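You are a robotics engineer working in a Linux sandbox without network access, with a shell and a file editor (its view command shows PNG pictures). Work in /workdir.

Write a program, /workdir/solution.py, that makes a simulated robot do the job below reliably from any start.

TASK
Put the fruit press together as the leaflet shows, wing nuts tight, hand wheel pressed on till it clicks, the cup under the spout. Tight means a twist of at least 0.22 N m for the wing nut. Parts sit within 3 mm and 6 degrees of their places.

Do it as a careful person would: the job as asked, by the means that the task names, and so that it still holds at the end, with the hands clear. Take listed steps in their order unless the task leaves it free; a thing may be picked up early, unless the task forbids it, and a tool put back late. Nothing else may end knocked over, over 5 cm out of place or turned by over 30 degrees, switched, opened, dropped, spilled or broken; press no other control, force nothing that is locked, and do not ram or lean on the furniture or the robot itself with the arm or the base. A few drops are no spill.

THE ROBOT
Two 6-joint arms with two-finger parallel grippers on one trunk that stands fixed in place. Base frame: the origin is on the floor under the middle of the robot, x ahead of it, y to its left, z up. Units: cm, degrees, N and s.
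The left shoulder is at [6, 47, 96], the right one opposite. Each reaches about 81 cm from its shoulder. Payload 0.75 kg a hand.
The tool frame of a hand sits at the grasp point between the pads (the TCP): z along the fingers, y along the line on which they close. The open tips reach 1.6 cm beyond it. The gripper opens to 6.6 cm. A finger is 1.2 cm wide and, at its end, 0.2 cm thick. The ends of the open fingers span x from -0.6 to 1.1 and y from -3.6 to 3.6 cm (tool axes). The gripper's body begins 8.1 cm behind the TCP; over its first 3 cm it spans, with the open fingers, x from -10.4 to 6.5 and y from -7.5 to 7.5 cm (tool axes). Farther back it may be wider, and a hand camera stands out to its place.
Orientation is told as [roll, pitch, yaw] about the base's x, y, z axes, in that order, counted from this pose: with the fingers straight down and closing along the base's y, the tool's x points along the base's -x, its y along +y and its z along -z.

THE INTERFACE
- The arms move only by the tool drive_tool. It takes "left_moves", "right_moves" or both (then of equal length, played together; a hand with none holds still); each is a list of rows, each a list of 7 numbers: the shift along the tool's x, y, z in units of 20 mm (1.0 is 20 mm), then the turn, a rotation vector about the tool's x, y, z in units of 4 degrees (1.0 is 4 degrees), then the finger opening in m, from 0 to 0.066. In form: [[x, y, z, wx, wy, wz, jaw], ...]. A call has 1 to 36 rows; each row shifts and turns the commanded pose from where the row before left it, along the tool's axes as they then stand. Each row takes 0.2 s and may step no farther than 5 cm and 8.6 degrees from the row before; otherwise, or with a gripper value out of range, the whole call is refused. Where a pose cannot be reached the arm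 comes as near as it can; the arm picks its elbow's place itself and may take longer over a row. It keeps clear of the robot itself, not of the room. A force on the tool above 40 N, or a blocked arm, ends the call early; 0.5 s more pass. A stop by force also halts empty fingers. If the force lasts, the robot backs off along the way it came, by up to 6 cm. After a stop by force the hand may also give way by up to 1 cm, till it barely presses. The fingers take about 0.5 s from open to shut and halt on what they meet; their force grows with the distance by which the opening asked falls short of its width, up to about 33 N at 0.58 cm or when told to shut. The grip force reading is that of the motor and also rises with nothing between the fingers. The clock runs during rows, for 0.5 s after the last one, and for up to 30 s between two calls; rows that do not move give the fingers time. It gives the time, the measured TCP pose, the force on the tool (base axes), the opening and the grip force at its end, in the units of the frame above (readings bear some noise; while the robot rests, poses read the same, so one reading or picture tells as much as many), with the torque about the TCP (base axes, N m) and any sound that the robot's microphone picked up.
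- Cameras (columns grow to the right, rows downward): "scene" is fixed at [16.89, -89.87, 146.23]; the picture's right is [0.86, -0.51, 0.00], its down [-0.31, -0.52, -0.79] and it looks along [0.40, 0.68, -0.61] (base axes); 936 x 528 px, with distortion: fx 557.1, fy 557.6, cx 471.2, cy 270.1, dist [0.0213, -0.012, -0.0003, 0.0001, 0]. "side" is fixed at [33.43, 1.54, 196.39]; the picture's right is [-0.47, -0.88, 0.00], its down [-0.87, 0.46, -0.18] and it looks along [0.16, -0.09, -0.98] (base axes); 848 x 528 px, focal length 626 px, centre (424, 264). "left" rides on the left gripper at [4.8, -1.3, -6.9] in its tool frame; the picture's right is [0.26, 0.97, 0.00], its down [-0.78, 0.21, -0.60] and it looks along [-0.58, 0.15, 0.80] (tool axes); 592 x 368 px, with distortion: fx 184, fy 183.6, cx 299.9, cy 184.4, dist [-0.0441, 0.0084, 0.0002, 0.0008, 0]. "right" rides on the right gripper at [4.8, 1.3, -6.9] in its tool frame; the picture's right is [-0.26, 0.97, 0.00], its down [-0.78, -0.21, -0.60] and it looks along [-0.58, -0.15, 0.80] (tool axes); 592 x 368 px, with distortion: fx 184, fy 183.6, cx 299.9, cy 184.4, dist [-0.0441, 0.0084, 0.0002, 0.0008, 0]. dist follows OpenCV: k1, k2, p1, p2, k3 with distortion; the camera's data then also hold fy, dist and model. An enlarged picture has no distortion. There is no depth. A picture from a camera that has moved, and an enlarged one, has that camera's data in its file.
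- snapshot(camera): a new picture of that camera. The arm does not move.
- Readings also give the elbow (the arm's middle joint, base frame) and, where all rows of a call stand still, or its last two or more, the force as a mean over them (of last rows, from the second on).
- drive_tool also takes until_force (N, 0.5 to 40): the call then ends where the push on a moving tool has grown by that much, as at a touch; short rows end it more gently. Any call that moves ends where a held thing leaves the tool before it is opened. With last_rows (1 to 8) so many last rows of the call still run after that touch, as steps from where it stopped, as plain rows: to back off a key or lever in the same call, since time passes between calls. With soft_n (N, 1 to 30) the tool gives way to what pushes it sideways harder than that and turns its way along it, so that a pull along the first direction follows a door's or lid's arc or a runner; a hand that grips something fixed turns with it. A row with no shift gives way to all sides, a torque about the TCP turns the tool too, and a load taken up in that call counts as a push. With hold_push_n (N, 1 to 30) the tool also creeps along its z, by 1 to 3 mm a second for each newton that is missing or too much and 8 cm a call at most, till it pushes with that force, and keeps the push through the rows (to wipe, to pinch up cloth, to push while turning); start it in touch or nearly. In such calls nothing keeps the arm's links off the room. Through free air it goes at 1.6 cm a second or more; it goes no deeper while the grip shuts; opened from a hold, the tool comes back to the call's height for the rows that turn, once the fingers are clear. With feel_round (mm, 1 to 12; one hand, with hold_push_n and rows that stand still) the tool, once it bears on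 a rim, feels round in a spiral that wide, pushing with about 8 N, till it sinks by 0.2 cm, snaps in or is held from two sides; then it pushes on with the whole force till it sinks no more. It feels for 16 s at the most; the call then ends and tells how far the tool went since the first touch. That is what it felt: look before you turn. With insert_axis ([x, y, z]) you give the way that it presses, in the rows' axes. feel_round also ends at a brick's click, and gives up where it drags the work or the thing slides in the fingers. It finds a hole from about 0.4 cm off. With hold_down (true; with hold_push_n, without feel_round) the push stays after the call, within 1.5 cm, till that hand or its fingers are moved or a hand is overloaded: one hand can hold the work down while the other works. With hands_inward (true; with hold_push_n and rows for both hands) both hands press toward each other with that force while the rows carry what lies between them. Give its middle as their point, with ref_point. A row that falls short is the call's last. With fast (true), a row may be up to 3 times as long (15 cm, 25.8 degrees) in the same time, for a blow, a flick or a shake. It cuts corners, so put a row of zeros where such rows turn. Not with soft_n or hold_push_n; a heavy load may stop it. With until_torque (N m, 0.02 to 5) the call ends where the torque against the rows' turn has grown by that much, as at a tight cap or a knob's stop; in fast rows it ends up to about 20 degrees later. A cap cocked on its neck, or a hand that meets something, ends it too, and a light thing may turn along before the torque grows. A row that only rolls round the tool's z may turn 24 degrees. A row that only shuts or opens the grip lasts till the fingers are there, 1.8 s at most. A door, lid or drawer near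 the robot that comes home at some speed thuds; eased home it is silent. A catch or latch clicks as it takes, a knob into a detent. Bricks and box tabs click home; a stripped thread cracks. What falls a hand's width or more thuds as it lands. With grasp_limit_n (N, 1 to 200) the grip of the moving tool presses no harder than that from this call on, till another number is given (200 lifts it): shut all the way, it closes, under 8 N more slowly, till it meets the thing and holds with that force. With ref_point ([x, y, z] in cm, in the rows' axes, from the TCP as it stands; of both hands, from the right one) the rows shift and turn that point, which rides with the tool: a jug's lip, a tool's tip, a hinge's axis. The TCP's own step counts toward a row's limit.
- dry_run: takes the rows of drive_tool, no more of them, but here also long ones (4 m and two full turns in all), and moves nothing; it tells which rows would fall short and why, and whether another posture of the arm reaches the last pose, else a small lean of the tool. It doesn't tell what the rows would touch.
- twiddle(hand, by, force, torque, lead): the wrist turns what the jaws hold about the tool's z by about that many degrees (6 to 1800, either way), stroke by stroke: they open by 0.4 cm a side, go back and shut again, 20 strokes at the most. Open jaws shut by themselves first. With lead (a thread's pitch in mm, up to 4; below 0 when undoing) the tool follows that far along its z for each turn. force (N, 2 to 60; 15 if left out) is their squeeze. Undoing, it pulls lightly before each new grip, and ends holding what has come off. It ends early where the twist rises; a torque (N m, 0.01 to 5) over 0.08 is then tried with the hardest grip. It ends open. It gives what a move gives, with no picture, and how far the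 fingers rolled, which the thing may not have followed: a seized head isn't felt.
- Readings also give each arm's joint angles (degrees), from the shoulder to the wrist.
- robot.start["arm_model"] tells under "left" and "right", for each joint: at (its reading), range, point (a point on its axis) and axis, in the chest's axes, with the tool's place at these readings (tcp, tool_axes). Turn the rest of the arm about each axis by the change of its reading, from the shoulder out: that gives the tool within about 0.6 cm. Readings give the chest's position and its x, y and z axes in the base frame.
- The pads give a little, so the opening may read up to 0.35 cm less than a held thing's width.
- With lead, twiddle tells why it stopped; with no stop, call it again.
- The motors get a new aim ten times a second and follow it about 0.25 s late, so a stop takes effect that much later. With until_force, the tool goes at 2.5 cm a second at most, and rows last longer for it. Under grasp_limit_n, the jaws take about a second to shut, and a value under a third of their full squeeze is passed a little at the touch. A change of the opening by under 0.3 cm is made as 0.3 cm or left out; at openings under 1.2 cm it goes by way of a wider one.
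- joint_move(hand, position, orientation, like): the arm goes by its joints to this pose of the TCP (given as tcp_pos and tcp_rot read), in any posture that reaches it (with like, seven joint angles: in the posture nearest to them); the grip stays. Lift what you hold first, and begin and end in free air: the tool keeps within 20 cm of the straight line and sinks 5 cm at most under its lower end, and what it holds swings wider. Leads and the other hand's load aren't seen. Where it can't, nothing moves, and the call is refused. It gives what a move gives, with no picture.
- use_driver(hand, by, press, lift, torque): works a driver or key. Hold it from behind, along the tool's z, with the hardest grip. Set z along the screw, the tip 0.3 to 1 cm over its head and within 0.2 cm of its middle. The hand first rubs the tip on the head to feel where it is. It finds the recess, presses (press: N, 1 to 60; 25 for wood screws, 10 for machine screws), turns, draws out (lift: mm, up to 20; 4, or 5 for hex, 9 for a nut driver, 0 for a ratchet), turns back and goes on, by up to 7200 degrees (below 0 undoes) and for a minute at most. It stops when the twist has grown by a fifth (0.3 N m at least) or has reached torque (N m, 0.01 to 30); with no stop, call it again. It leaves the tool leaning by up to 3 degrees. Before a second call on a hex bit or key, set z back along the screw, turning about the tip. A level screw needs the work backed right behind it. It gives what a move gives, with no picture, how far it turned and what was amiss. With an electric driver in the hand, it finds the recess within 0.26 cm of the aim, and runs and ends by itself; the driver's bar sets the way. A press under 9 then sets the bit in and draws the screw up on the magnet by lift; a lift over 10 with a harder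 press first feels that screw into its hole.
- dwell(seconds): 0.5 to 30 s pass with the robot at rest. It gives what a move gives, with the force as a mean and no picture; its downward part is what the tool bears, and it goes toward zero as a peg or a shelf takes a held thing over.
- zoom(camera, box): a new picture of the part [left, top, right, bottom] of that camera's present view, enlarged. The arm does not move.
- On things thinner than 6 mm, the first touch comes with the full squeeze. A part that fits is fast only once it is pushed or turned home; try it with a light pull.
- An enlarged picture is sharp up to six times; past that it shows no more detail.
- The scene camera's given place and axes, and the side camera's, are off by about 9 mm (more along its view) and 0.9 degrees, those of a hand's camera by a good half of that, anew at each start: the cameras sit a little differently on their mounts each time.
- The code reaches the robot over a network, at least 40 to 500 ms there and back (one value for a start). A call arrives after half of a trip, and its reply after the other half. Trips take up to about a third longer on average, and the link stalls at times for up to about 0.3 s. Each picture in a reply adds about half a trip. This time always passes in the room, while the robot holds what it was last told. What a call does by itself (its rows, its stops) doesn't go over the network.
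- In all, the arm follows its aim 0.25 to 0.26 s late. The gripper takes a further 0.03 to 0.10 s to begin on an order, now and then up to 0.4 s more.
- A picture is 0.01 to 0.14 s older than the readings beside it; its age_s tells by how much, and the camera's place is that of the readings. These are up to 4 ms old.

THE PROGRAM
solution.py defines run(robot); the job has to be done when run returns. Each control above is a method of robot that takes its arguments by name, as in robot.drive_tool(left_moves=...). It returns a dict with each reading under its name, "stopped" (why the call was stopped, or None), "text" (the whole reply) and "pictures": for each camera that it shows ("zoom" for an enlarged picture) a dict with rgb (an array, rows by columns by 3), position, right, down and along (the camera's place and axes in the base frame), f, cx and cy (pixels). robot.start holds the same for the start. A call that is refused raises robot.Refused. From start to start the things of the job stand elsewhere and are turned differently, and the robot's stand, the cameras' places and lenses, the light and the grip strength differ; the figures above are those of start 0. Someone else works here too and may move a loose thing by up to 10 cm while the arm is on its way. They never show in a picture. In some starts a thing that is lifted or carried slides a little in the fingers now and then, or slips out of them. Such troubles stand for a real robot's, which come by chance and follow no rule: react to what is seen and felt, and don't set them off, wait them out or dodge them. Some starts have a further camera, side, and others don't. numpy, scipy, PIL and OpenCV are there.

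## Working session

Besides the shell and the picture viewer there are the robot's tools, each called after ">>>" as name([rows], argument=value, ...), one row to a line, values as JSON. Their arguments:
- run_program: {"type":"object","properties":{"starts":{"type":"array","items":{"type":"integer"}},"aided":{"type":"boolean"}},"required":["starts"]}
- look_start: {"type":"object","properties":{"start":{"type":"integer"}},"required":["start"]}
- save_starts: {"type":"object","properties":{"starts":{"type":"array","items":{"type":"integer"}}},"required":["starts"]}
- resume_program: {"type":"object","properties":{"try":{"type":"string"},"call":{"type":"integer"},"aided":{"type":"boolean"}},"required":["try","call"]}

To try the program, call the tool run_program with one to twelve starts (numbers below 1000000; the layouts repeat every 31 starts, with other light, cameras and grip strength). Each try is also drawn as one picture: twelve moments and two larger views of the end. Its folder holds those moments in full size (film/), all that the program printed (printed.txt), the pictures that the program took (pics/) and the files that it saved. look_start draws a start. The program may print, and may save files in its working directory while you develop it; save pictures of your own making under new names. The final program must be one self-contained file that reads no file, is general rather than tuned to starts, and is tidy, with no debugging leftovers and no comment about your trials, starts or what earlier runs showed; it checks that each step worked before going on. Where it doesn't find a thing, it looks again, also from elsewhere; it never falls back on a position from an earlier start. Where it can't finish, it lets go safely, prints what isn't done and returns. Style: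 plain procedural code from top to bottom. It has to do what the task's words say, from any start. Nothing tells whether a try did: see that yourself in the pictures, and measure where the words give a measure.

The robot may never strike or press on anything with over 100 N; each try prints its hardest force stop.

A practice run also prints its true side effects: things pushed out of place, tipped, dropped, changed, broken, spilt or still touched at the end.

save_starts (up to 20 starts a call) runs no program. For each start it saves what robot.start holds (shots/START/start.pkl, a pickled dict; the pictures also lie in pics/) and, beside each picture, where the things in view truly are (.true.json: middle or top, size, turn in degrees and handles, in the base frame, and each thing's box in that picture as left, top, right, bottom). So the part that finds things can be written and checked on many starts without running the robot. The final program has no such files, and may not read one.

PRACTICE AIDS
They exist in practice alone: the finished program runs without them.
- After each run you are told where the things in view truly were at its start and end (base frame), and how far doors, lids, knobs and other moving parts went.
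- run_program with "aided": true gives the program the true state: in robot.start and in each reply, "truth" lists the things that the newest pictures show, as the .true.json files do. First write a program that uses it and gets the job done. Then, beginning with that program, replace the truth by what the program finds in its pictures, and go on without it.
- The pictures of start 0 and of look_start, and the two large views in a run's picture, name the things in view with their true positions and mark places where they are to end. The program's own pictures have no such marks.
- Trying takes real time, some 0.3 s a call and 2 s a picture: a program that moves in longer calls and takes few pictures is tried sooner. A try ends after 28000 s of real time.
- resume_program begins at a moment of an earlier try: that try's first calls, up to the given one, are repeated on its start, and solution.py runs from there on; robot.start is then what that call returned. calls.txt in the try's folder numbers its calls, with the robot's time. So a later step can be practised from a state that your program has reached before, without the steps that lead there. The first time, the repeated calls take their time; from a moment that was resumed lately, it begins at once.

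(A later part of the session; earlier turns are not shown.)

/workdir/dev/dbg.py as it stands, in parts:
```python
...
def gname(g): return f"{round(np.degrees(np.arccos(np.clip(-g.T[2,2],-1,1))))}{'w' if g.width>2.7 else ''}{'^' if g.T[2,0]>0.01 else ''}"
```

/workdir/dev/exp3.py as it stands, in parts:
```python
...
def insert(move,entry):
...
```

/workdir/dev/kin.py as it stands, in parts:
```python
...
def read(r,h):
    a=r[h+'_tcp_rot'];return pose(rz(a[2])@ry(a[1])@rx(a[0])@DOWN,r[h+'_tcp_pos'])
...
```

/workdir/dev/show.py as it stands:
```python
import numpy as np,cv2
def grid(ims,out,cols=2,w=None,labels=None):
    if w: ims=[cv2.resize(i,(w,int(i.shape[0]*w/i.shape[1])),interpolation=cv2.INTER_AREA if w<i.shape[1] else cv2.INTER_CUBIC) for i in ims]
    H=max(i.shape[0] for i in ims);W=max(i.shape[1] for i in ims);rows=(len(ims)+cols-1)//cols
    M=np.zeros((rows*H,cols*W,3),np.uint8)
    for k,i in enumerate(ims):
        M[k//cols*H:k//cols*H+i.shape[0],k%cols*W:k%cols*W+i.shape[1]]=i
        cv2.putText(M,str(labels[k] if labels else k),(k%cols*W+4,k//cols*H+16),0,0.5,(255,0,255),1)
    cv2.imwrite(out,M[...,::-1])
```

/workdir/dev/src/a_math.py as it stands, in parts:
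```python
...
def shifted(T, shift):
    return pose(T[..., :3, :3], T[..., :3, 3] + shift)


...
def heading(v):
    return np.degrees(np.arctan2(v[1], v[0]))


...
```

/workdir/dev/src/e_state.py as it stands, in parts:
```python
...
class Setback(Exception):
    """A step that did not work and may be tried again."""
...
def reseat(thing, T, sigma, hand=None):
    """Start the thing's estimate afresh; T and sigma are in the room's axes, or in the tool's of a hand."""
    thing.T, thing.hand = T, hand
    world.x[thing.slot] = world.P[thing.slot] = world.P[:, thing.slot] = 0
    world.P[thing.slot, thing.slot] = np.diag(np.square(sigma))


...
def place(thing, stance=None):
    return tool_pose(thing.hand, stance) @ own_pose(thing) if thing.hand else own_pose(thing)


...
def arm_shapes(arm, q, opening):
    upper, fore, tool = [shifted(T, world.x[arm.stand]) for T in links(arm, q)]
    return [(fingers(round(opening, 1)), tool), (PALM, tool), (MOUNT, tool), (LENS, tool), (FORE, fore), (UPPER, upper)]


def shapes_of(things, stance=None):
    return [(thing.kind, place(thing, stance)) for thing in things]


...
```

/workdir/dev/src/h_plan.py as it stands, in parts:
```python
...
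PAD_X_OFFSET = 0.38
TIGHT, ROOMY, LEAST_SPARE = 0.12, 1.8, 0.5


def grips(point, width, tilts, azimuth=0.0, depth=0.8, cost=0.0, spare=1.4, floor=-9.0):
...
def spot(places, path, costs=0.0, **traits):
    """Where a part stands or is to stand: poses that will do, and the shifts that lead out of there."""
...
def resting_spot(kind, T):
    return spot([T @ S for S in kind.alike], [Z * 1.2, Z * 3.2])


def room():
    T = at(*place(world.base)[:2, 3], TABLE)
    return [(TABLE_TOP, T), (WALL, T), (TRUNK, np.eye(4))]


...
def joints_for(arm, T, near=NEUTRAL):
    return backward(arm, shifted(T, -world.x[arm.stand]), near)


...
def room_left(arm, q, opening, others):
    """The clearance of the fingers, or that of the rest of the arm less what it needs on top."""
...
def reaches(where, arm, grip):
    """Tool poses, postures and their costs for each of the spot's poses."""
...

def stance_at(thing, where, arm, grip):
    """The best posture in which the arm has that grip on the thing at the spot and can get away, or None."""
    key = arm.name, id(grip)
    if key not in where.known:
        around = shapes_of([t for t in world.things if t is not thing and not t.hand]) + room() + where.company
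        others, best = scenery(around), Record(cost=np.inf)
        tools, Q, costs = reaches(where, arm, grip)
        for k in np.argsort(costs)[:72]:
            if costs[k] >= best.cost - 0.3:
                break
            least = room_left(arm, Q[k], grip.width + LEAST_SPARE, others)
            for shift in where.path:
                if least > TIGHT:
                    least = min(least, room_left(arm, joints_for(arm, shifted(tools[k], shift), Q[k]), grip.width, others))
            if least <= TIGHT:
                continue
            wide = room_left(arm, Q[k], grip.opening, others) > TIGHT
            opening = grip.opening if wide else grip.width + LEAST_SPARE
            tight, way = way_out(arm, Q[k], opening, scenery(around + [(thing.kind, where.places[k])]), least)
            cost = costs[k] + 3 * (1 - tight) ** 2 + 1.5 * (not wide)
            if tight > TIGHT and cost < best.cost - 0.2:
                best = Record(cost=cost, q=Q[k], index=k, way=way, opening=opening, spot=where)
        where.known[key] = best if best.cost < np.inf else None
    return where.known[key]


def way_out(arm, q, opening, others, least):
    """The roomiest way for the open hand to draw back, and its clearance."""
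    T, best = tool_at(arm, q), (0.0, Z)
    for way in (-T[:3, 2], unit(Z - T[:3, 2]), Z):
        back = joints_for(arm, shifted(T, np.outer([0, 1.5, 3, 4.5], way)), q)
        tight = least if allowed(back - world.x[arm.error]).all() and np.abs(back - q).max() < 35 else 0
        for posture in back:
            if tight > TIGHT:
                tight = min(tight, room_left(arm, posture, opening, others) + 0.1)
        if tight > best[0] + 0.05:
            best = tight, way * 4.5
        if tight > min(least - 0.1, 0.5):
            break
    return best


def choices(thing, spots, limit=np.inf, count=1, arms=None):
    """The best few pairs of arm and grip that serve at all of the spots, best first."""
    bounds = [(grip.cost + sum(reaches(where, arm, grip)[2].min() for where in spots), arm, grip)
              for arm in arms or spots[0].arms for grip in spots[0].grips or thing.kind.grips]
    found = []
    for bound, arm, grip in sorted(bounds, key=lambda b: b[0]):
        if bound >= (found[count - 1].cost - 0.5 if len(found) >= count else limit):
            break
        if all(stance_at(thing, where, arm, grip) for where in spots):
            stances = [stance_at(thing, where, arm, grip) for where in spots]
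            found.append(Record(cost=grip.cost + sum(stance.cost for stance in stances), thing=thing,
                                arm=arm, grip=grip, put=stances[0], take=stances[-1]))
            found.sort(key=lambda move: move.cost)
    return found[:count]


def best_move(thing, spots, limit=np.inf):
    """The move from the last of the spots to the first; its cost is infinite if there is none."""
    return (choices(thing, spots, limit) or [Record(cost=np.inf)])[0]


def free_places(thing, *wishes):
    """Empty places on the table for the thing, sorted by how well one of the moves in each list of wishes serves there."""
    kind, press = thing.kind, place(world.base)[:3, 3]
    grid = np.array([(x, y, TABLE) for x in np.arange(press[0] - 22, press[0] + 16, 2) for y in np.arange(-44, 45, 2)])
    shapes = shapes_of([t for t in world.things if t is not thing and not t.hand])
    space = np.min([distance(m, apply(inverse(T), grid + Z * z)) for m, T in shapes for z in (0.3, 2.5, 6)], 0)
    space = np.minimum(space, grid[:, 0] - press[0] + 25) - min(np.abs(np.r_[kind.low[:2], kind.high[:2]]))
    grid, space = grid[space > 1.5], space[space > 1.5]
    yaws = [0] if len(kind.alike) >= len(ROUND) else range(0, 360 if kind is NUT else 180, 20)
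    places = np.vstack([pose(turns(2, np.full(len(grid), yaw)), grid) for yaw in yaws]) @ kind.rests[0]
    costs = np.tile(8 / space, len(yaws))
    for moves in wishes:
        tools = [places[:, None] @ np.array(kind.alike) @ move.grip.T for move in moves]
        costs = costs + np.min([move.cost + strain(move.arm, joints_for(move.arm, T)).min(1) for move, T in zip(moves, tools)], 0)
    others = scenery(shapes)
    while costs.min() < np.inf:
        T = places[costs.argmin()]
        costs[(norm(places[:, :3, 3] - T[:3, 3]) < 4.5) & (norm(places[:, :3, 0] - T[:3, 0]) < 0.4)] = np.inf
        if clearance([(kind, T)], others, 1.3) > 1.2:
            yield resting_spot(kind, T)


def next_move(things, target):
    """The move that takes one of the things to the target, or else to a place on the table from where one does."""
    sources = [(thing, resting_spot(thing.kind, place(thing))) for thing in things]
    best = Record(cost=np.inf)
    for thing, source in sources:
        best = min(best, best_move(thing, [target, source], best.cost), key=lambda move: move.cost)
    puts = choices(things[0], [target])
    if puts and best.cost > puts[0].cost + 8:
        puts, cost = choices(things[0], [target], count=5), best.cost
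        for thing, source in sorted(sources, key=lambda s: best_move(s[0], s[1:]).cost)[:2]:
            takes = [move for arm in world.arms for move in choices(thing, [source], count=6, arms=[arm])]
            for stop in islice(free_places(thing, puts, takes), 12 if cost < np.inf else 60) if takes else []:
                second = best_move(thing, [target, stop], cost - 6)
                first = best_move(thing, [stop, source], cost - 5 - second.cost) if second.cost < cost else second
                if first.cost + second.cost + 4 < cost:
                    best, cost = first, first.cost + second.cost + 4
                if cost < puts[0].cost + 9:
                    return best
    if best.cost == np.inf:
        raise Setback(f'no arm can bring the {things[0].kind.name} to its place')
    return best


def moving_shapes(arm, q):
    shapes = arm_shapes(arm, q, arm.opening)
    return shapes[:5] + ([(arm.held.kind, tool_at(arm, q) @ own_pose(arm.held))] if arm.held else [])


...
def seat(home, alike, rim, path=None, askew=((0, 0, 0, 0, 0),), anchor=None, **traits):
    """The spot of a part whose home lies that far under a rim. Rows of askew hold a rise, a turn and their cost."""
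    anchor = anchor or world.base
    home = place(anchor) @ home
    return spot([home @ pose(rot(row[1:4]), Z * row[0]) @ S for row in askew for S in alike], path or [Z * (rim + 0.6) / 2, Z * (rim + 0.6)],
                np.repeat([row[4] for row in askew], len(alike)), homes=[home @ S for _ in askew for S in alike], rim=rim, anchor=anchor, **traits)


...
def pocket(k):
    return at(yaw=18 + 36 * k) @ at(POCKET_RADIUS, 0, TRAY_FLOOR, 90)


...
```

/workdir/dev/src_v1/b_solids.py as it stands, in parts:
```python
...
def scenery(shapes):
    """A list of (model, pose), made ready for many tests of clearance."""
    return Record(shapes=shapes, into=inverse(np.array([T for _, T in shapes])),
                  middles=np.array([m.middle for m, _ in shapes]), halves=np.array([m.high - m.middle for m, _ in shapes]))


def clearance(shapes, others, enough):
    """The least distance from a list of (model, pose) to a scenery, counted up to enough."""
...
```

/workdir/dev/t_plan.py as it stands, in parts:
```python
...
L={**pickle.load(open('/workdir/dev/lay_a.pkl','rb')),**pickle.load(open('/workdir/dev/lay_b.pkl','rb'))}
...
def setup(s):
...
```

```bash
cd /workdir/dev; cat load.py harness.py sh.py dbg.py t_plan.py; cat exp7.py | head -40
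```

```text
import glob,os
os.environ.setdefault('OMP_NUM_THREADS','1')
def load(g,upto='z'):
    for f in sorted(glob.glob('/workdir/dev/src/*.py')):
        if os.path.basename(f)[0]<=upto: exec(compile(open(f).read(),f,'exec'),g)
# development harness: logging, overlays, checkpoints
from load import load
load(globals())
import pickle,time,os,sys,glob,traceback
np.set_printoptions(precision=2,suppress=True,linewidth=200)
G=globals();DEV=Record(n=0,pic=0,t0=time.time(),log=None,views=[],save=True,truth={},reply=None)
def log(*a):
    if DEV.log is None: DEV.log=open('log.txt','a')
    print(f'[{DEV.n}]',*[np.round(x,2) if isinstance(x,(float,np.floating,np.ndarray)) else x for x in a],file=DEV.log,flush=True)
NAMED={k:v for k,v in G.items() if isinstance(v,Record) and hasattr(v,'planes')}
class P_(pickle.Pickler):
    def persistent_id(s,o):
        if isinstance(o,Record):
            for k,v in NAMED.items():
                if o is v: return k
        if isinstance(o,Proxy): return 'robot'
class U_(pickle.Unpickler):
    def persistent_load(s,k): return NAMED.get(k)
def checkpoint(label,extra=None):
    with open(f'ck_{DEV.n}.pkl','wb') as f: P_(f).dump((vars(world),DEV.n,extra))
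    log('== CHECKPOINT',label,f'real {time.time()-DEV.t0:.0f} cpu {time.process_time():.0f}')
def restore(path,robot=None):
    w,DEV.n,extra=U_(open(path,'rb')).load();vars(world).update(w);world.robot=robot;[vars(a).setdefault('bias',np.zeros(6)) for a in world.arms];return extra
class Proxy:
    def __init__(s,r): s._r=r;s.start=r.start;s.Refused=r.Refused
    def __getattr__(s,k):
        def f(**a):
            try: r=getattr(s._r,k)(**a)
            except s._r.Refused as e: log('REFUSED',k,str(e)[:200]);raise
            DEV.n+=1;DEV.reply=r
            if 'truth' in r and k in('zoom','snapshot'): DEV.truth=r['truth']
            head='\n'.join(l for l in r['text'].split('\n') if not l.startswith(('t:','left_','right_','chest','left joints allow','right joints allow')))
            if k not in('zoom','snapshot') and (r['stopped'] or head.strip()): log('TEXT',k,r['stopped'],head[:400].replace('\n',' | '))
            return r
        return f
DEV.verbose=False
_mv=make_view
def make_view(camera,picture):
    flush();v=_mv(camera,picture);v.rgb=picture['rgb'];v.n=DEV.n;v.things=[];DEV.views.append(v);return v
def draw(v,things,scale=1):
    im=v.rgb.copy() if scale==1 else cv2.resize(v.rgb,None,fx=scale,fy=scale,interpolation=cv2.INTER_CUBIC)
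    for t in things:
        P,D=visible_marks(t,v.camera,v.lens,v.stance,600)
        uv=project(v.lens,apply(inverse(place(v.camera,v.stance)),P))
        for u in (uv+0.5)*scale-0.5: cv2.circle(im,(int(u[0]*16),int(u[1]*16)),10,(255,0,255),-1,cv2.LINE_AA,4)
    return im
def flush():
    DEV.views.clear()
_measure=measure
def measure(thing,view):
    f=_measure(thing,view)
    if f and DEV.fits: log('  fit',view.camera.name,f'f{view.lens.f[0]:.0f}',thing.kind.name if thing.kind else 'fingers',f.count,f'q{f.quality:.2f} s{f.surprise:.1f}',f.nudge)
    return f
DEV.fits=False
_fit=fit
def fit(thing,view,*a):
    r=_fit(thing,view,*a)
    if DEV.save and hasattr(view,'rgb') and DEV.fits:
        view.things.append(thing);os.makedirs('ov',exist_ok=True)
        cv2.imwrite(f'ov/{view.n}.jpg',draw(view,view.things)[...,::-1],[1,88])
    return r
def gname(g): return f"{round(np.degrees(np.arccos(np.clip(-g.T[2,2],-1,1))))}{'w' if g.width>2.7 else ''}{'^' if g.T[2,0]>0.01 else ''}"
def inventory():
    for t in world.things: log(' ',t.kind.name,place(t)[:3,3],round(heading(place(t)[:,0])),'seated'*t.seated)
def guarded(f,robot):
    try: f(Proxy(robot))
    except Exception: log(traceback.format_exc());print(traceback.format_exc()[-600:])
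    log(f'END real {time.time()-DEV.t0:.0f} cpu {time.process_time():.0f}')
_fb=find_base
def find_base(views):
    with open('views.pkl','wb') as f: P_(f).dump((vars(world),DEV.n,views))
    _fb(views)
_search=search
def search(kind,views,area=WORK_AREA,ways=1):
    t0=time.process_time();R=_search(kind,views,area,ways)
    if kind is not BASE: log(' search',kind.name,len(views),'|'.join(f'{T[0,3]:.1f},{T[1,3]:.1f},{T[2,3]:.1f} {heading(T[:,0]):.0f} s{q:.2f}' for T,q in R[:2]),f'{time.process_time()-t0:.1f}s')
    return R
_fit2=fit
def fit(thing,view,*a):
    r=_fit2(thing,view,*a)
    if r is False and DEV.bad and hasattr(view,'rgb') and thing.kind:
        os.makedirs('bad',exist_ok=True);f=DEV.last;n=f'bad/{view.n}_{view.camera.name}_{thing.kind.name}'
        log('  misfit',view.camera.name,thing.kind.name,f.count,f'q{f.quality:.2f} s{f.surprise:.1f}',f.nudge)
        x,P=world.x,world.P;believe(f);cv2.imwrite(n+'.jpg',draw(view,[thing])[...,::-1],[1,85]);world.x,world.P=x,P
    return r
DEV.bad=True
_measure2=measure
def measure(thing,view):
    DEV.last=_measure2(thing,view);return DEV.last
import sys,glob,cv2
sys.path.insert(0,'/workdir/dev')
from show import grid
d=sorted(glob.glob('/workdir/runs/*'+(sys.argv[1] if len(sys.argv)>1 else '')+'*'))[-1]
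print(d);print(open(d+'/log.txt').read()[-6000:])
F=sorted(glob.glob(d+'/shot*.jpg'),key=lambda f:int(f.split('_')[-1][:-4]))
if F: grid([cv2.imread(f)[...,::-1] for f in F],'/tmp/m.png',cols=1 if len(F)<4 else 2,w=None if len(F)<4 else 800,labels=[f.split('_')[-1] for f in F])
from load import load
load(globals())
import pickle,time,os,sys
from show import grid
np.set_printoptions(precision=2,suppress=True,linewidth=200)
_mv=make_view
def make_view(camera,picture):
    v=_mv(camera,picture);v.rgb=picture['rgb'];return v
def draw(v,things,scale=1,crop=None):
    im=v.rgb.copy() if scale==1 else cv2.resize(v.rgb,None,fx=scale,fy=scale,interpolation=cv2.INTER_CUBIC)
    for t in things:
        P,D=visible_marks(t,v.camera,v.lens,v.stance,2000)
        uv=project(v.lens,apply(inverse(place(v.camera,v.stance)),P))
        for u in (uv+0.5)*scale-0.5: cv2.circle(im,(int(u[0]*16),int(u[1]*16)),8,(255,0,255),-1,cv2.LINE_AA,4)
    return im
def survey_views(s,run='015'):
    o,t=pickle.load(open(f'/workdir/runs/{run}_start{s}/survey.pkl','rb'))
    set_up(Record(start=pickle.load(open(f'/workdir/shots/{s}/start.pkl','rb'))))
    V=[]
    for c,r,p in o:
        for a in world.arms: a.q,a.opening=read_joints(a,r),r[a.name+'_finger_gap']
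        V.append(make_view(next(k for k in world.cameras if k.name==c),p))
    return V,t
def gname(g): return f"{round(np.degrees(np.arccos(np.clip(-g.T[2,2],-1,1))))}{'w' if g.width>2.7 else ''}{'^' if g.T[2,0]>0.01 else ''}"
from dbg import *
L={**pickle.load(open('/workdir/dev/lay_a.pkl','rb')),**pickle.load(open('/workdir/dev/lay_b.pkl','rb'))}
K={k.name:k for k in (BASE,LEAFLET,RACK,STAVE,STRAINER,HOOP,SLEEVE,YOKE,NUT,WHEEL,CUP)}
def setup(s):
    set_up(Record(start=pickle.load(open(f'/workdir/shots/{s}/start.pkl','rb'))))
    B=[T for n,T in L[s] if n=='base'][0]
    for n,T in L[s]:
        if n=='leaflet': T=at(B[0,3]+21,B[1,3],74)
        if n=='base': T=at(*(np.round(B[:2,3]/5)*5),74)
        world.things.append(new_thing(K[n],T,STANDING))
        if n=='base': world.base=world.things[-1]
    for a in world.arms: a.q=PARK.copy()
def install(kind,seat_for):
    out=[];t0=time.process_time()
    for i in range(4):
        target=seat_for()
        try: m=next_move(loose(kind),target)
        except Setback: out.append('NONE');m=Record(thing=loose(kind)[0],arm=None);reseat(m.thing,target.homes[0],STANDING);break
        out.append(f'{m.arm.name[0]}{gname(m.grip)}:{m.cost:.0f}');reseat(m.thing,goal_of(m,home=True),STANDING)
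        if m.put.spot is target: break
    m.thing.seated=True;dt=time.process_time()-t0
    if len(out)>1 or out[0]=='NONE' or m.cost>10 or dt>15: print(kind.name[:3],'+'.join(out),f'({dt:.0f}s)'*(dt>15),end=' ',flush=True)
    return m
def tighten(arm,nut,side): print(f'sw{np.ptp(swing_range(arm,side)):.0f}' if arm else '',end=' ')
if __name__=='__main__':
  for s in map(int,sys.argv[1:]):
    setup(s);t0=time.process_time();print(s,place(world.base)[:2,3],end=' ')
    for n,f in STEPS: f()
    print(round(time.process_time()-t0),'s',flush=True)
from exp4 import *
from show import grid
def shots(p,r=3,cams=None,th=()):
    ims=[]
    for c in cams or world.cameras:
        if sees(c,ball(p,1.5))>0.1:
            v=take_view(c,ball(p,r));ims.append(draw(v,th) if th else v.rgb)
    if ims: grid(ims,f'shot_{DEV.n}.jpg',cols=2,w=700)
def main(robot):
    restore('/workdir/runs/027_start24/ck_134.pkl',robot);DEV.fits=True
    t=max(things(NUT),key=lambda t:place(t)[1,3])
    tg=spot(seats(NUT,0,POST_Y,POST_TOP-.3),[Z*1.2,Z*3])
    src=resting_spot(NUT,place(t))
    for a in world.arms: why(t,src,a,'src');why(t,tg,a,'tg')
    m=best_move(t,src,tg);log(m.arm.name,gname(m.grip),m.cost,m.take.q,m.put.q)
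    fetch(m);log('held',m.arm.opening,gap(inverse(m.thing.kind.alike[m.take.index]@m.grip.T),own_pose(t)))
    shots(place(t)[:3,3],3,[m.arm.camera],[t])
    checkpoint('held',m)
from why import why
def run(robot): guarded(main,robot)
```

```bash
cd /workdir/dev; python - <<'E'
s=open('t_plan.py').read()
s=s.replace("if __name__=='__main__':","import dbg;dbg.install=install;dbg.tighten=tighten\nif __name__=='__main__':")
open('t_plan.py','w').write(s)
E
(timeout 550 python t_plan.py 24 22 30 1 11 2 > /tmp/p1.txt 2>&1 &) ; timeout 550 python t_plan.py 0 6 7 17 > /tmp/p2.txt 2>&1; sleep 5; cat /tmp/p1.txt /tmp/p2.txt
```

```text
24 [50.  0.] sw126 sw126 134 s
22 [50.  0.] sw126 sw126 135 s
0 [ 60. -10.] str NONE  sta r50w:11  sta l0:1+r42:2  sta l12w:1+r24:2  sta l12w:1+r12:3  sw88 nut NONE   103 s
6 [ 60. -10.] str NONE  sta r50w:11  sta r58w:10  sta l0:1+r42:2  sta l0:1+r24:2  sta l12:1+r12:4  sw88 sw114 104 s
7 [65.  5.] sta l82w:10  sta l82:14  sta l82w:10  hoo NONE  sw106 sw84 whe r0:0+l58:8  59 s
17 [60.  5.] sta l66w:13  sw118 sw108 91 s
```

```bash
cd /workdir/dev; cat /tmp/p1.txt; cat why.py; python - <<'E'
from t_plan import *
for s in (0,7):
    print(s,[(n,T[:3,3].round(1).tolist(),round(heading(T[:,0]))) for n,T in L[s] if n!='stave'])
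E
```

```text
24 [50.  0.] sw126 sw126 134 s
22 [50.  0.] sw126 sw126 135 s
from harness import *
NAMES=['fing','palm','mount','lens','fore']
def why(thing,where,arm,label=''):
    out=[]
    for g in thing.kind.grips:
        tools,Q,c=reaches(where,arm,g)
        if not np.isfinite(c.min()): continue
        s=stance_at(thing,where,arm,g)
        if s: out.append(f'{gname(g)}={s.cost:.1f}');continue
        k=c.argmin();oth=[t for t in world.things if t is not thing];sh=arm_shapes(arm,Q[k],g.opening)[:5]
        O=list(zip([t.kind.name for t in oth]+['table','wall','trunk','self'],shapes_of(oth)+room()+[(thing.kind,where.places[k])]))
        d,n=min((clearance([a],scenery([o]),2)-(0.5 if i else 0),NAMES[i]+'/'+on) for i,a in enumerate(sh) for on,o in O)
        out.append(f'{gname(g)}:{n}{d:.1f}')
    print(label,arm.name,' '.join(out))
def things(kind): return [t for t in world.things if t.kind is kind]
0 [('sleeve', [46.7, 27.0, 74.0], 155), ('sleeve', [39.0, -11.0, 74.0], 52), ('strainer', [41.0, 35.9, 74.0], 27), ('hoop', [76.9, -40.5, 74.0], 85), ('yoke', [72.1, 25.0, 74.0], 94), ('cup', [41.2, 4.8, 74.0], -101), ('rack', [56.0, -40.0, 74.0], -90), ('rack', [57.5, 19.7, 74.0], -106), ('base', [60.0, -10.0, 74.0], -1), ('leaflet', [83.1, 3.8, 74.0], -6), ('wheel', [43.9, -51.2, 74.0], -125), ('nut', [42.4, 17.8, 74.8], 87), ('nut', [68.7, -17.6, 74.8], 119)]
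7 [('sleeve', [44.7, 16.5, 74.0], -101), ('sleeve', [62.2, -41.5, 74.0], -171), ('strainer', [49.1, 54.4, 74.0], 4), ('hoop', [74.1, -28.8, 74.0], -2), ('yoke', [74.6, 27.0, 74.0], -113), ('cup', [50.5, -5.1, 74.0], -40), ('rack', [59.8, -25.7, 74.0], -87), ('rack', [59.9, 38.4, 74.0], -88), ('base', [65.3, 6.0, 74.0], 0), ('leaflet', [86.2, -9.0, 74.0], 3), ('wheel', [47.8, -39.2, 74.0], 28), ('nut', [47.5, 38.4, 74.8], 123), ('nut', [50.5, -17.0, 74.8], 124)]
```

View /workdir/start0/pics/000_scene.png

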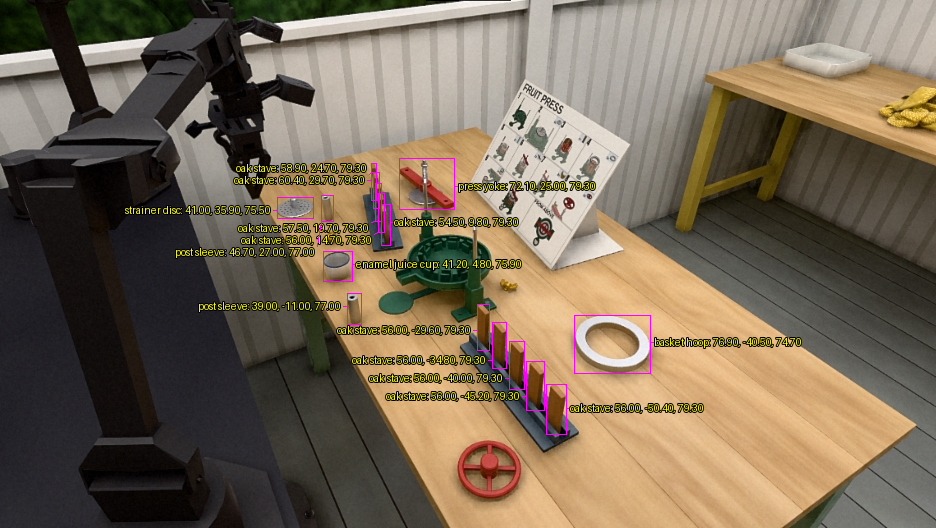

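```bash
cd /workdir/dev; cat >> dbg.py <<'E'
NAMES=['fing','palm','mount','lens','fore']
def why(thing,where,arm,label=''):
    out=[]
    for g in where.grips or thing.kind.grips:
        tools,Q,c=reaches(where,arm,g)
        if not np.isfinite(c.min()): continue
        s=stance_at(thing,where,arm,g)
        if s: out.append(f'{gname(g)}={s.cost:.1f}');continue
        k=c.argmin();oth=[t for t in world.things if t is not thing];sh=arm_shapes(arm,Q[k],g.width+LEAST_SPARE)[:5]
        O=list(zip([t.kind.name for t in oth]+['table','wall','trunk','self'],shapes_of(oth)+room()+[(thing.kind,where.places[k])]))
        d,n=min((clearance([a],scenery([o]),2)-(0.5 if i else 0),NAMES[i]+'/'+on) for i,a in enumerate(sh) for on,o in O)
        out.append(f'{gname(g)}:{n}{d:.1f}')
    print(label,arm.name,' '.join(out))
def things(kind): return [t for t in world.things if t.kind is kind]
E
cat > /tmp/t1.py <<'E'
import sys;sys.path.insert(0,'/workdir/dev')
from t_plan import *
setup(0)
t=things(STRAINER)[0];tg=seat(at(z=TRAY_FLOOR), ROUND, POCKET_TOP - TRAY_FLOOR);src=resting_spot(STRAINER,place(t))
for a in world.arms: why(t,src,a,'src');why(t,tg,a,'tg')
setup(7)
t=things(HOOP)[0];tg=seat(at(z=13.45), ROUND, 1.08);src=resting_spot(HOOP,place(t))
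for k,s in enumerate(things(STAVE)): reseat(s,place(world.base)@pocket(k),STANDING)
for a in world.arms: why(t,src,a,'src');why(t,tg,a,'tg')
E
python /tmp/t1.py
```

```text
src right 
tg right 24=0.1 24^=1.3 33=0.1 33^=0.9 42=0.3 42^=0.8 50=1.2 50^=1.0 58:palm/base-2.0 58^=1.8 66=3.0 66^:palm/base-1.7 74:fing/base-0.3 74^:mount/table-1.9
src left 0=0.0 0=0.0 12=0.3 12^=0.0 24=0.9 24^=0.0 33=1.2 33^=0.0 42=0.0 42^=0.0 50=0.0 50^=0.5 58=0.0 58^=0.7 66=1.2 66^=0.8 74:fore/trunk-0.8 74^=2.2
tg left 
src right 56^:mount/table-2.9 56:lens/rack-1.2 48^:mount/rack-2.0 48=2.8 40^:mount/rack-0.9 40=1.5 32^=2.5 32=2.0 32=2.1 32^=2.4 40=1.6 40^:mount/sleeve-1.5 48:lens/rack-0.8 48^:mount/rack-2.0 56:lens/rack-1.5 56^:mount/table-2.9
tg right 
src left 
tg left 56^:palm/base-1.4 56=2.4 48^=3.0 48=1.7 40^=2.7 40=1.8 40=2.6 40^=3.0 48=2.1 48^=2.8 56=2.7 56^:fing/self-0.3
```

```bash
cd /workdir/dev; cat > /tmp/t1.py <<'E'
import sys;sys.path.insert(0,'/workdir/dev')
from t_plan import *
def relay(t,tg,n=12):
    src=resting_spot(t.kind,place(t))
    puts=choices(t,[tg],count=5);takes=[m for arm in world.arms for m in choices(t,[src],count=6,arms=[arm])]
    print([gname(m.grip) for m in puts],[gname(m.grip) for m in takes])
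    for stop in islice(free_places(t,puts,takes),n):
        print(stop.places[0][:3,3],best_move(t,[tg,stop]).cost,best_move(t,[stop,src]).cost)
setup(0)
t=things(STRAINER)[0];tg=seat(at(z=TRAY_FLOOR), ROUND, POCKET_TOP - TRAY_FLOOR)
relay(t,tg)
setup(7)
t=things(HOOP)[0];tg=seat(at(z=13.45), ROUND, 1.08);src=resting_spot(HOOP,place(t))
for k,s in enumerate(things(STAVE)): reseat(s,place(world.base)@pocket(k),STANDING)
relay(t,tg)
E
python /tmp/t1.py
```

```text
['24', '33', '42', '33^', '42^'] ['0', '0', '12^', '24^', '12', '33^']
['40', '48', '48', '40', '56'] ['40', '40', '32', '32', '32^', '32^']
```

```bash
cd /workdir/dev; cat > /tmp/t1.py <<'E'
import sys;sys.path.insert(0,'/workdir/dev')
from t_plan import *
import cProfile,pstats
setup(24)
def f():
    for n,f in STEPS:
        t0=time.process_time();f();print(n,round(time.process_time()-t0,1))
cProfile.run('f()','/tmp/prof');pstats.Stats('/tmp/prof').sort_stats('cumtime').print_stats(22)
E
python /tmp/t1.py | cut -c1-150
```

```text
the strainer 0.3
the staves 149.6
the hoop 5.7
the left sleeve 0.3
the right sleeve 0.3
the yoke 0.4
sw126 the left wing nut 0.6
sw126 the right wing nut 0.5
the hand wheel 0.4
the cup 0.9
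Mon Dec 28 12:12:03 2026    /tmp/prof

         29525805 function calls (29269447 primitive calls) in 160.603 seconds

   Ordered by: cumulative time
   List reduced from 234 to 22 due to restriction <22>

   ncalls  tottime  percall  cumtime  percall filename:lineno(function)
        1    0.000    0.000  160.603  160.603 {built-in method builtins.exec}
        1    0.000    0.000  160.603  160.603 <string>:1(<module>)
        1    0.000    0.000  160.603  160.603 /tmp/t1.py:5(f)
       97    0.105    0.001  159.496    1.644 /workdir/dev/src/h_plan.py:145(choices)
       78    0.003    0.000  157.263    2.016 /workdir/dev/src/h_plan.py:161(best_move)
        1    0.000    0.000  151.439  151.439 /workdir/dev/src/m_job.py:74(fill_pockets)
2996/2846    0.009    0.000  147.195    0.052 {built-in method builtins.all}
     6384    0.042    0.000  147.192    0.023 /workdir/dev/src/h_plan.py:153(<genexpr>)
     5212    1.016    0.000  147.157    0.028 /workdir/dev/src/h_plan.py:103(stance_at)
    95386    0.712    0.000  140.464    0.001 /workdir/dev/src/h_plan.py:80(room_left)
   137257   34.323    0.000  125.259    0.001 /workdir/dev/src/b_solids.py:93(clearance)
24302/20566    0.062    0.000  114.795    0.006 {built-in method builtins.sum}
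392260/142648    0.295    0.000  105.112    0.001 {built-in method builtins.min}
        1    0.000    0.000  105.019  105.019 /workdir/dev/src/h_plan.py:295(pocket_order)
       24    0.000    0.000  105.019    4.376 /workdir/dev/src/h_plan.py:301(total)
      120    0.000    0.000  105.019    0.875 /workdir/dev/src/h_plan.py:302(<genexpr>)
       12    0.000    0.000  105.018    8.752 /workdir/dev/src/h_plan.py:297(effort)
   370822   48.914    0.000   63.977    0.000 /workdir/dev/src/b_solids.py:72(distance)
       19    0.002    0.000   55.224    2.907 /workdir/dev/t_plan.py:13(install)
       19    0.001    0.000   54.545    2.871 /workdir/dev/src/h_plan.py:188(next_move)
     2644    0.174    0.000   29.796    0.011 /workdir/dev/src/h_plan.py:129(way_out)
    95386    0.992    0.000   14.095    0.000 /workdir/dev/src/e_state.py:95(arm_shapes)
```

```bash
cd /workdir/dev; python - <<'E'
s=open('src/h_plan.py').read()
a=s.index('def stance_at(');b=s.index('def way_out(')
s=s[:a]+'''def try_stance(thing, where, arm, grip, k):
    """What it costs the arm to have that grip on the thing in the spot's k-th pose, and how it gets away."""
    if 'others' not in where.known:
        where.known['others'] = scenery(shapes_of([t for t in world.things if t is not thing and not t.hand]) + room() + where.company)
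    others, (tool, q, cost) = where.known['others'], [column[k] for column in reaches(where, arm, grip)]
    least = room_left(arm, q, grip.width + LEAST_SPARE, others)
    for shift in where.path:
        if least > TIGHT:
            least = min(least, room_left(arm, joints_for(arm, shifted(tool, shift), q), grip.width, others))
    if least <= TIGHT:
        return NO_WAY
    wide = room_left(arm, q, grip.opening, others) > TIGHT
    opening = grip.opening if wide else grip.width + LEAST_SPARE
    tight, way = way_out(arm, q, opening, scenery(others.shapes + [(thing.kind, where.places[k])]), least)
    cost += 3 * (1 - tight) ** 2 + 1.5 * (not wide)
    return Record(cost=cost, q=q, index=k, way=way, opening=opening, spot=where) if tight > TIGHT else NO_WAY


def stance_at(thing, where, arm, grip, limit=np.inf):
    """The best posture, at a cost under the limit, in which the arm has that grip on the thing at the spot."""
    costs, best = reaches(where, arm, grip)[2], NO_WAY
    for k in np.argsort(costs)[:72]:
        if costs[k] >= min(best.cost, limit) - 0.3:
            break
        key = arm.name, id(grip), k
        if key not in where.known:
            where.known[key] = try_stance(thing, where, arm, grip, k)
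        if where.known[key].cost < min(best.cost - 0.2, limit):
            best = where.known[key]
    return best


'''+s[b:]
a=s.index('def choices(');b=s.index('def free_places(')
s=s[:a]+'''def choices(thing, spots, limit=np.inf, count=1, arms=None):
    """The best few pairs of arm and grip that serve at all of the spots, best first."""
    pairs = [([reaches(where, arm, grip)[2].min() for where in spots], arm, grip)
             for arm in arms or spots[0].arms for grip in spots[0].grips or thing.kind.grips]
    found = []
    for bounds, arm, grip in sorted(pairs, key=lambda pair: sum(pair[0]) + pair[2].cost):
        cost, stances = sum(bounds) + grip.cost, []
        if cost >= limit:
            break
        for where, bound in zip(spots, bounds):
            if cost < limit:
                stances.append(stance_at(thing, where, arm, grip, limit - cost + bound))
                cost += stances[-1].cost - bound
        if cost < limit:
            found.append(Record(cost=cost, thing=thing, arm=arm, grip=grip, put=stances[0], take=stances[-1]))
            found.sort(key=lambda move: move.cost)
            limit = found[count - 1].cost - 0.4 if len(found) >= count else limit
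    return found[:count]


def best_move(thing, spots, limit=np.inf):
    """The move from the last of the spots to the first."""
    return (choices(thing, spots, limit) or [NO_WAY])[0]


'''+s[b:]
s=s.replace("TIGHT, ROOMY, LEAST_SPARE = 0.12, 1.8, 0.5\n","TIGHT, ROOMY, LEAST_SPARE = 0.12, 1.8, 0.5\nNO_WAY = Record(cost=np.inf)\n")
s=s.replace("    best = Record(cost=np.inf)\n    for thing, source in sources","    best = NO_WAY\n    for thing, source in sources")
open('src/h_plan.py','w').write(s)
s=open('dbg.py').read()
s=s.replace("if s: out.append","if s.cost<np.inf: out.append")
open('dbg.py','w').write(s)
E
python /tmp/t1.py | cut -c1-150 | head -30
```

```text
the strainer 0.3
the staves 38.5
the hoop 3.8
the left sleeve 0.2
the right sleeve 0.2
the yoke 0.4
sw128 the left wing nut 0.6
sw128 the right wing nut 0.6
the hand wheel 0.3
the cup 0.6
Mon Dec 28 12:15:15 2026    /tmp/prof

         10498165 function calls (10409654 primitive calls) in 45.813 seconds

   Ordered by: cumulative time
   List reduced from 232 to 22 due to restriction <22>

   ncalls  tottime  percall  cumtime  percall filename:lineno(function)
        1    0.000    0.000   45.813   45.813 {built-in method builtins.exec}
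        1    0.000    0.000   45.813   45.813 <string>:1(<module>)
        1    0.000    0.000   45.813   45.813 /tmp/t1.py:5(f)
       97    0.101    0.001   44.482    0.459 /workdir/dev/src/h_plan.py:152(choices)
       78    0.007    0.000   42.297    0.542 /workdir/dev/src/h_plan.py:172(best_move)
        1    0.000    0.000   38.528   38.528 /workdir/dev/src/m_job.py:74(fill_pockets)
     2841    0.173    0.000   32.592    0.011 /workdir/dev/src/h_plan.py:122(stance_at)
    16227    0.217    0.000   32.313    0.002 /workdir/dev/src/h_plan.py:104(try_stance)
    21481    0.160    0.000   31.865    0.001 /workdir/dev/src/h_plan.py:81(room_left)
    32612    8.090    0.000   28.358    0.001 /workdir/dev/src/b_solids.py:93(clearance)
147926/66623    0.081    0.000   22.771    0.000 {built-in method builtins.min}
26038/21734    0.019    0.000   22.753    0.001 {built-in method builtins.sum}
```

```bash
cd /workdir/dev; python - <<'E'
s=open('src/h_plan.py').read()
a=s.index('def next_move(');b=s.index('def moving_shapes(')
s=s[:a]+'''def relay(thing, source, target, puts, limit):
    """The cheapest pair of moves by way of a free place on the table, told as its first move at the cost of both."""
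    best = NO_WAY
    takes = [move for arm in world.arms for move in choices(thing, [source], count=len(puts) + 1, arms=[arm])]
    for stop in islice(free_places(thing, puts, takes), 12 if limit < np.inf else 60) if takes else []:
        second = best_move(thing, [target, stop], limit - 6)
        first = best_move(thing, [stop, source], limit - 5 - second.cost) if second is not NO_WAY else NO_WAY
        if first is not NO_WAY:
            best = first
            best.cost = limit = first.cost + second.cost + 4
        if limit < puts[0].cost + 9:
            break
    return best


def next_move(things, target):
    """The move that takes one of the things to the target, or else to a place on the table from where one does."""
    sources, best = [(thing, resting_spot(thing.kind, place(thing))) for thing in things], NO_WAY
    for thing, source in sources:
        best = min(best, best_move(thing, [target, source], best.cost), key=lambda move: move.cost)
    for count in (5, 40):
        if best is NO_WAY or count == 5 and best.cost > best_move(things[0], [target]).cost + 8:
            puts = choices(things[0], [target], count=count)
            for thing, source in sorted(sources, key=lambda s: best_move(s[0], s[1:]).cost)[:2] if puts else []:
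                best = min(best, relay(thing, source, target, puts, best.cost), key=lambda move: move.cost)
    if best is NO_WAY:
        raise Setback(f'no arm can bring the {things[0].kind.name} to its place')
    return best


'''+s[b:]
s=s.replace("grid, space = grid[space > 1.5], space[space > 1.5]","grid, space = grid[space > 1.1], space[space > 1.1]").replace("others, 1.3) > 1.2:","others, 1.1) > 1.0:")
open('src/h_plan.py','w').write(s)
E
nohup python t_plan.py $(seq 0 15) > /tmp/p1.txt 2>&1 &
nohup python t_plan.py $(seq 16 30) > /tmp/p2.txt 2>&1 &
sleep 560; cat /tmp/p1.txt /tmp/p2.txt
```

```text
0 [ 60. -10.] str l24^:6+r24:1  sta r24^:10  sta r50w:11  sta l0:7+r42:2  sta l12w:7+r24:2  sta l12w:9+r12:3  sw88 nut NONE   55 s
1 [50.  5.] sw124 sw130 27 s
2 [55. -5.] sta r50w:10  sw128 sw120 42 s
3 [50. -5.] sle l50:7+r0:1  sw130 nut r100w:13+r90w:4  sw124 36 s
4 [ 50. -10.] sta l0:7+r42:2  nut r80w^:13+l90w:4  sw132 sw118 41 s
5 [50. -5.] sta l0:7+r42:2  sw130 nut l90w^:12+r90w:4  sw124 39 s
6 [ 60. -10.] str NONE  sta r50w:11  sta r66w:10  sta l0:7+r42:2  sta l0:6+r24:2  sta l0:8+r12:3  sw88 sw114 48 s
7 [65.  5.] sta l82w:10  sta l82:14  sta l82w:10  hoo NONE  sw106 sw84 whe r0:13+l58:9  34 s
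8 [ 55. -10.] str l0:4+r12:0  sta l0:6+r12:1  sw112 sw116 40 s
9 [55.  0.] sw124 sw124 61 s
10 [55.  5.] sta l50w:11  sle NONE  nut r55w^:14+l90w:4  sw120 nut NONE   45 s
11 [45.  0.] nut l55w:14+l90w:4  sw130 nut r70w:13+r90w:4  sw130 cup NONE  27 s
12 [ 55. -10.] str NONE  sta l0:5+r0:1  sle NONE  nut l110w:14+l90w:4  sw112 nut r100w^:17+r90w:4  sw116 56 s
16 [50. -5.] sta l0:7+r42:2  nut r90w:12+l90w:4  sw130 nut NONE   49 s
17 [60.  5.] sta l66w:13  sw118 sw108 39 s
18 [ 45. -10.] sw132 sw122 cup NONE  34 s
19 [65.  0.] str NONE  sta l74w:19  sta r82:15  sta NONE  sta l82:14  sw100 sw100 19 s
20 [ 50. -10.] sta l0:7+r42:2  sw132 nut r40w^:14+r90w:4  sw118 32 s
21 [ 45. -10.] nut r80w^:13+l90w:4  sw132 nut NONE   cup NONE  38 s
22 [50.  0.] sw126 sw128 26 s
23 [50. -5.] sta l0:7+r42:2  sw132 nut r40w^:14+r90w:4  sw124 45 s
24 [50.  0.] sw128 sw128 38 s
25 [ 55. -10.] str NONE  sta l0:5+r0:1  sw112 sw116 47 s
26 [60. -5.] sta r58w:13  nut r110w:15+l90w:4  sw108 nut l110w:15+r90w:4  sw116 54 s
27 [ 55. -10.] str l0:5+r33:1  sta l0:7+r42:2  sta l12:6+r0:1  sw112 nut l55w:14+r90w:4  sw116 42 s
28 [55.  0.] sw124 sw124 47 s
29 [ 50. -10.] sta l0:7+r0:3  
```

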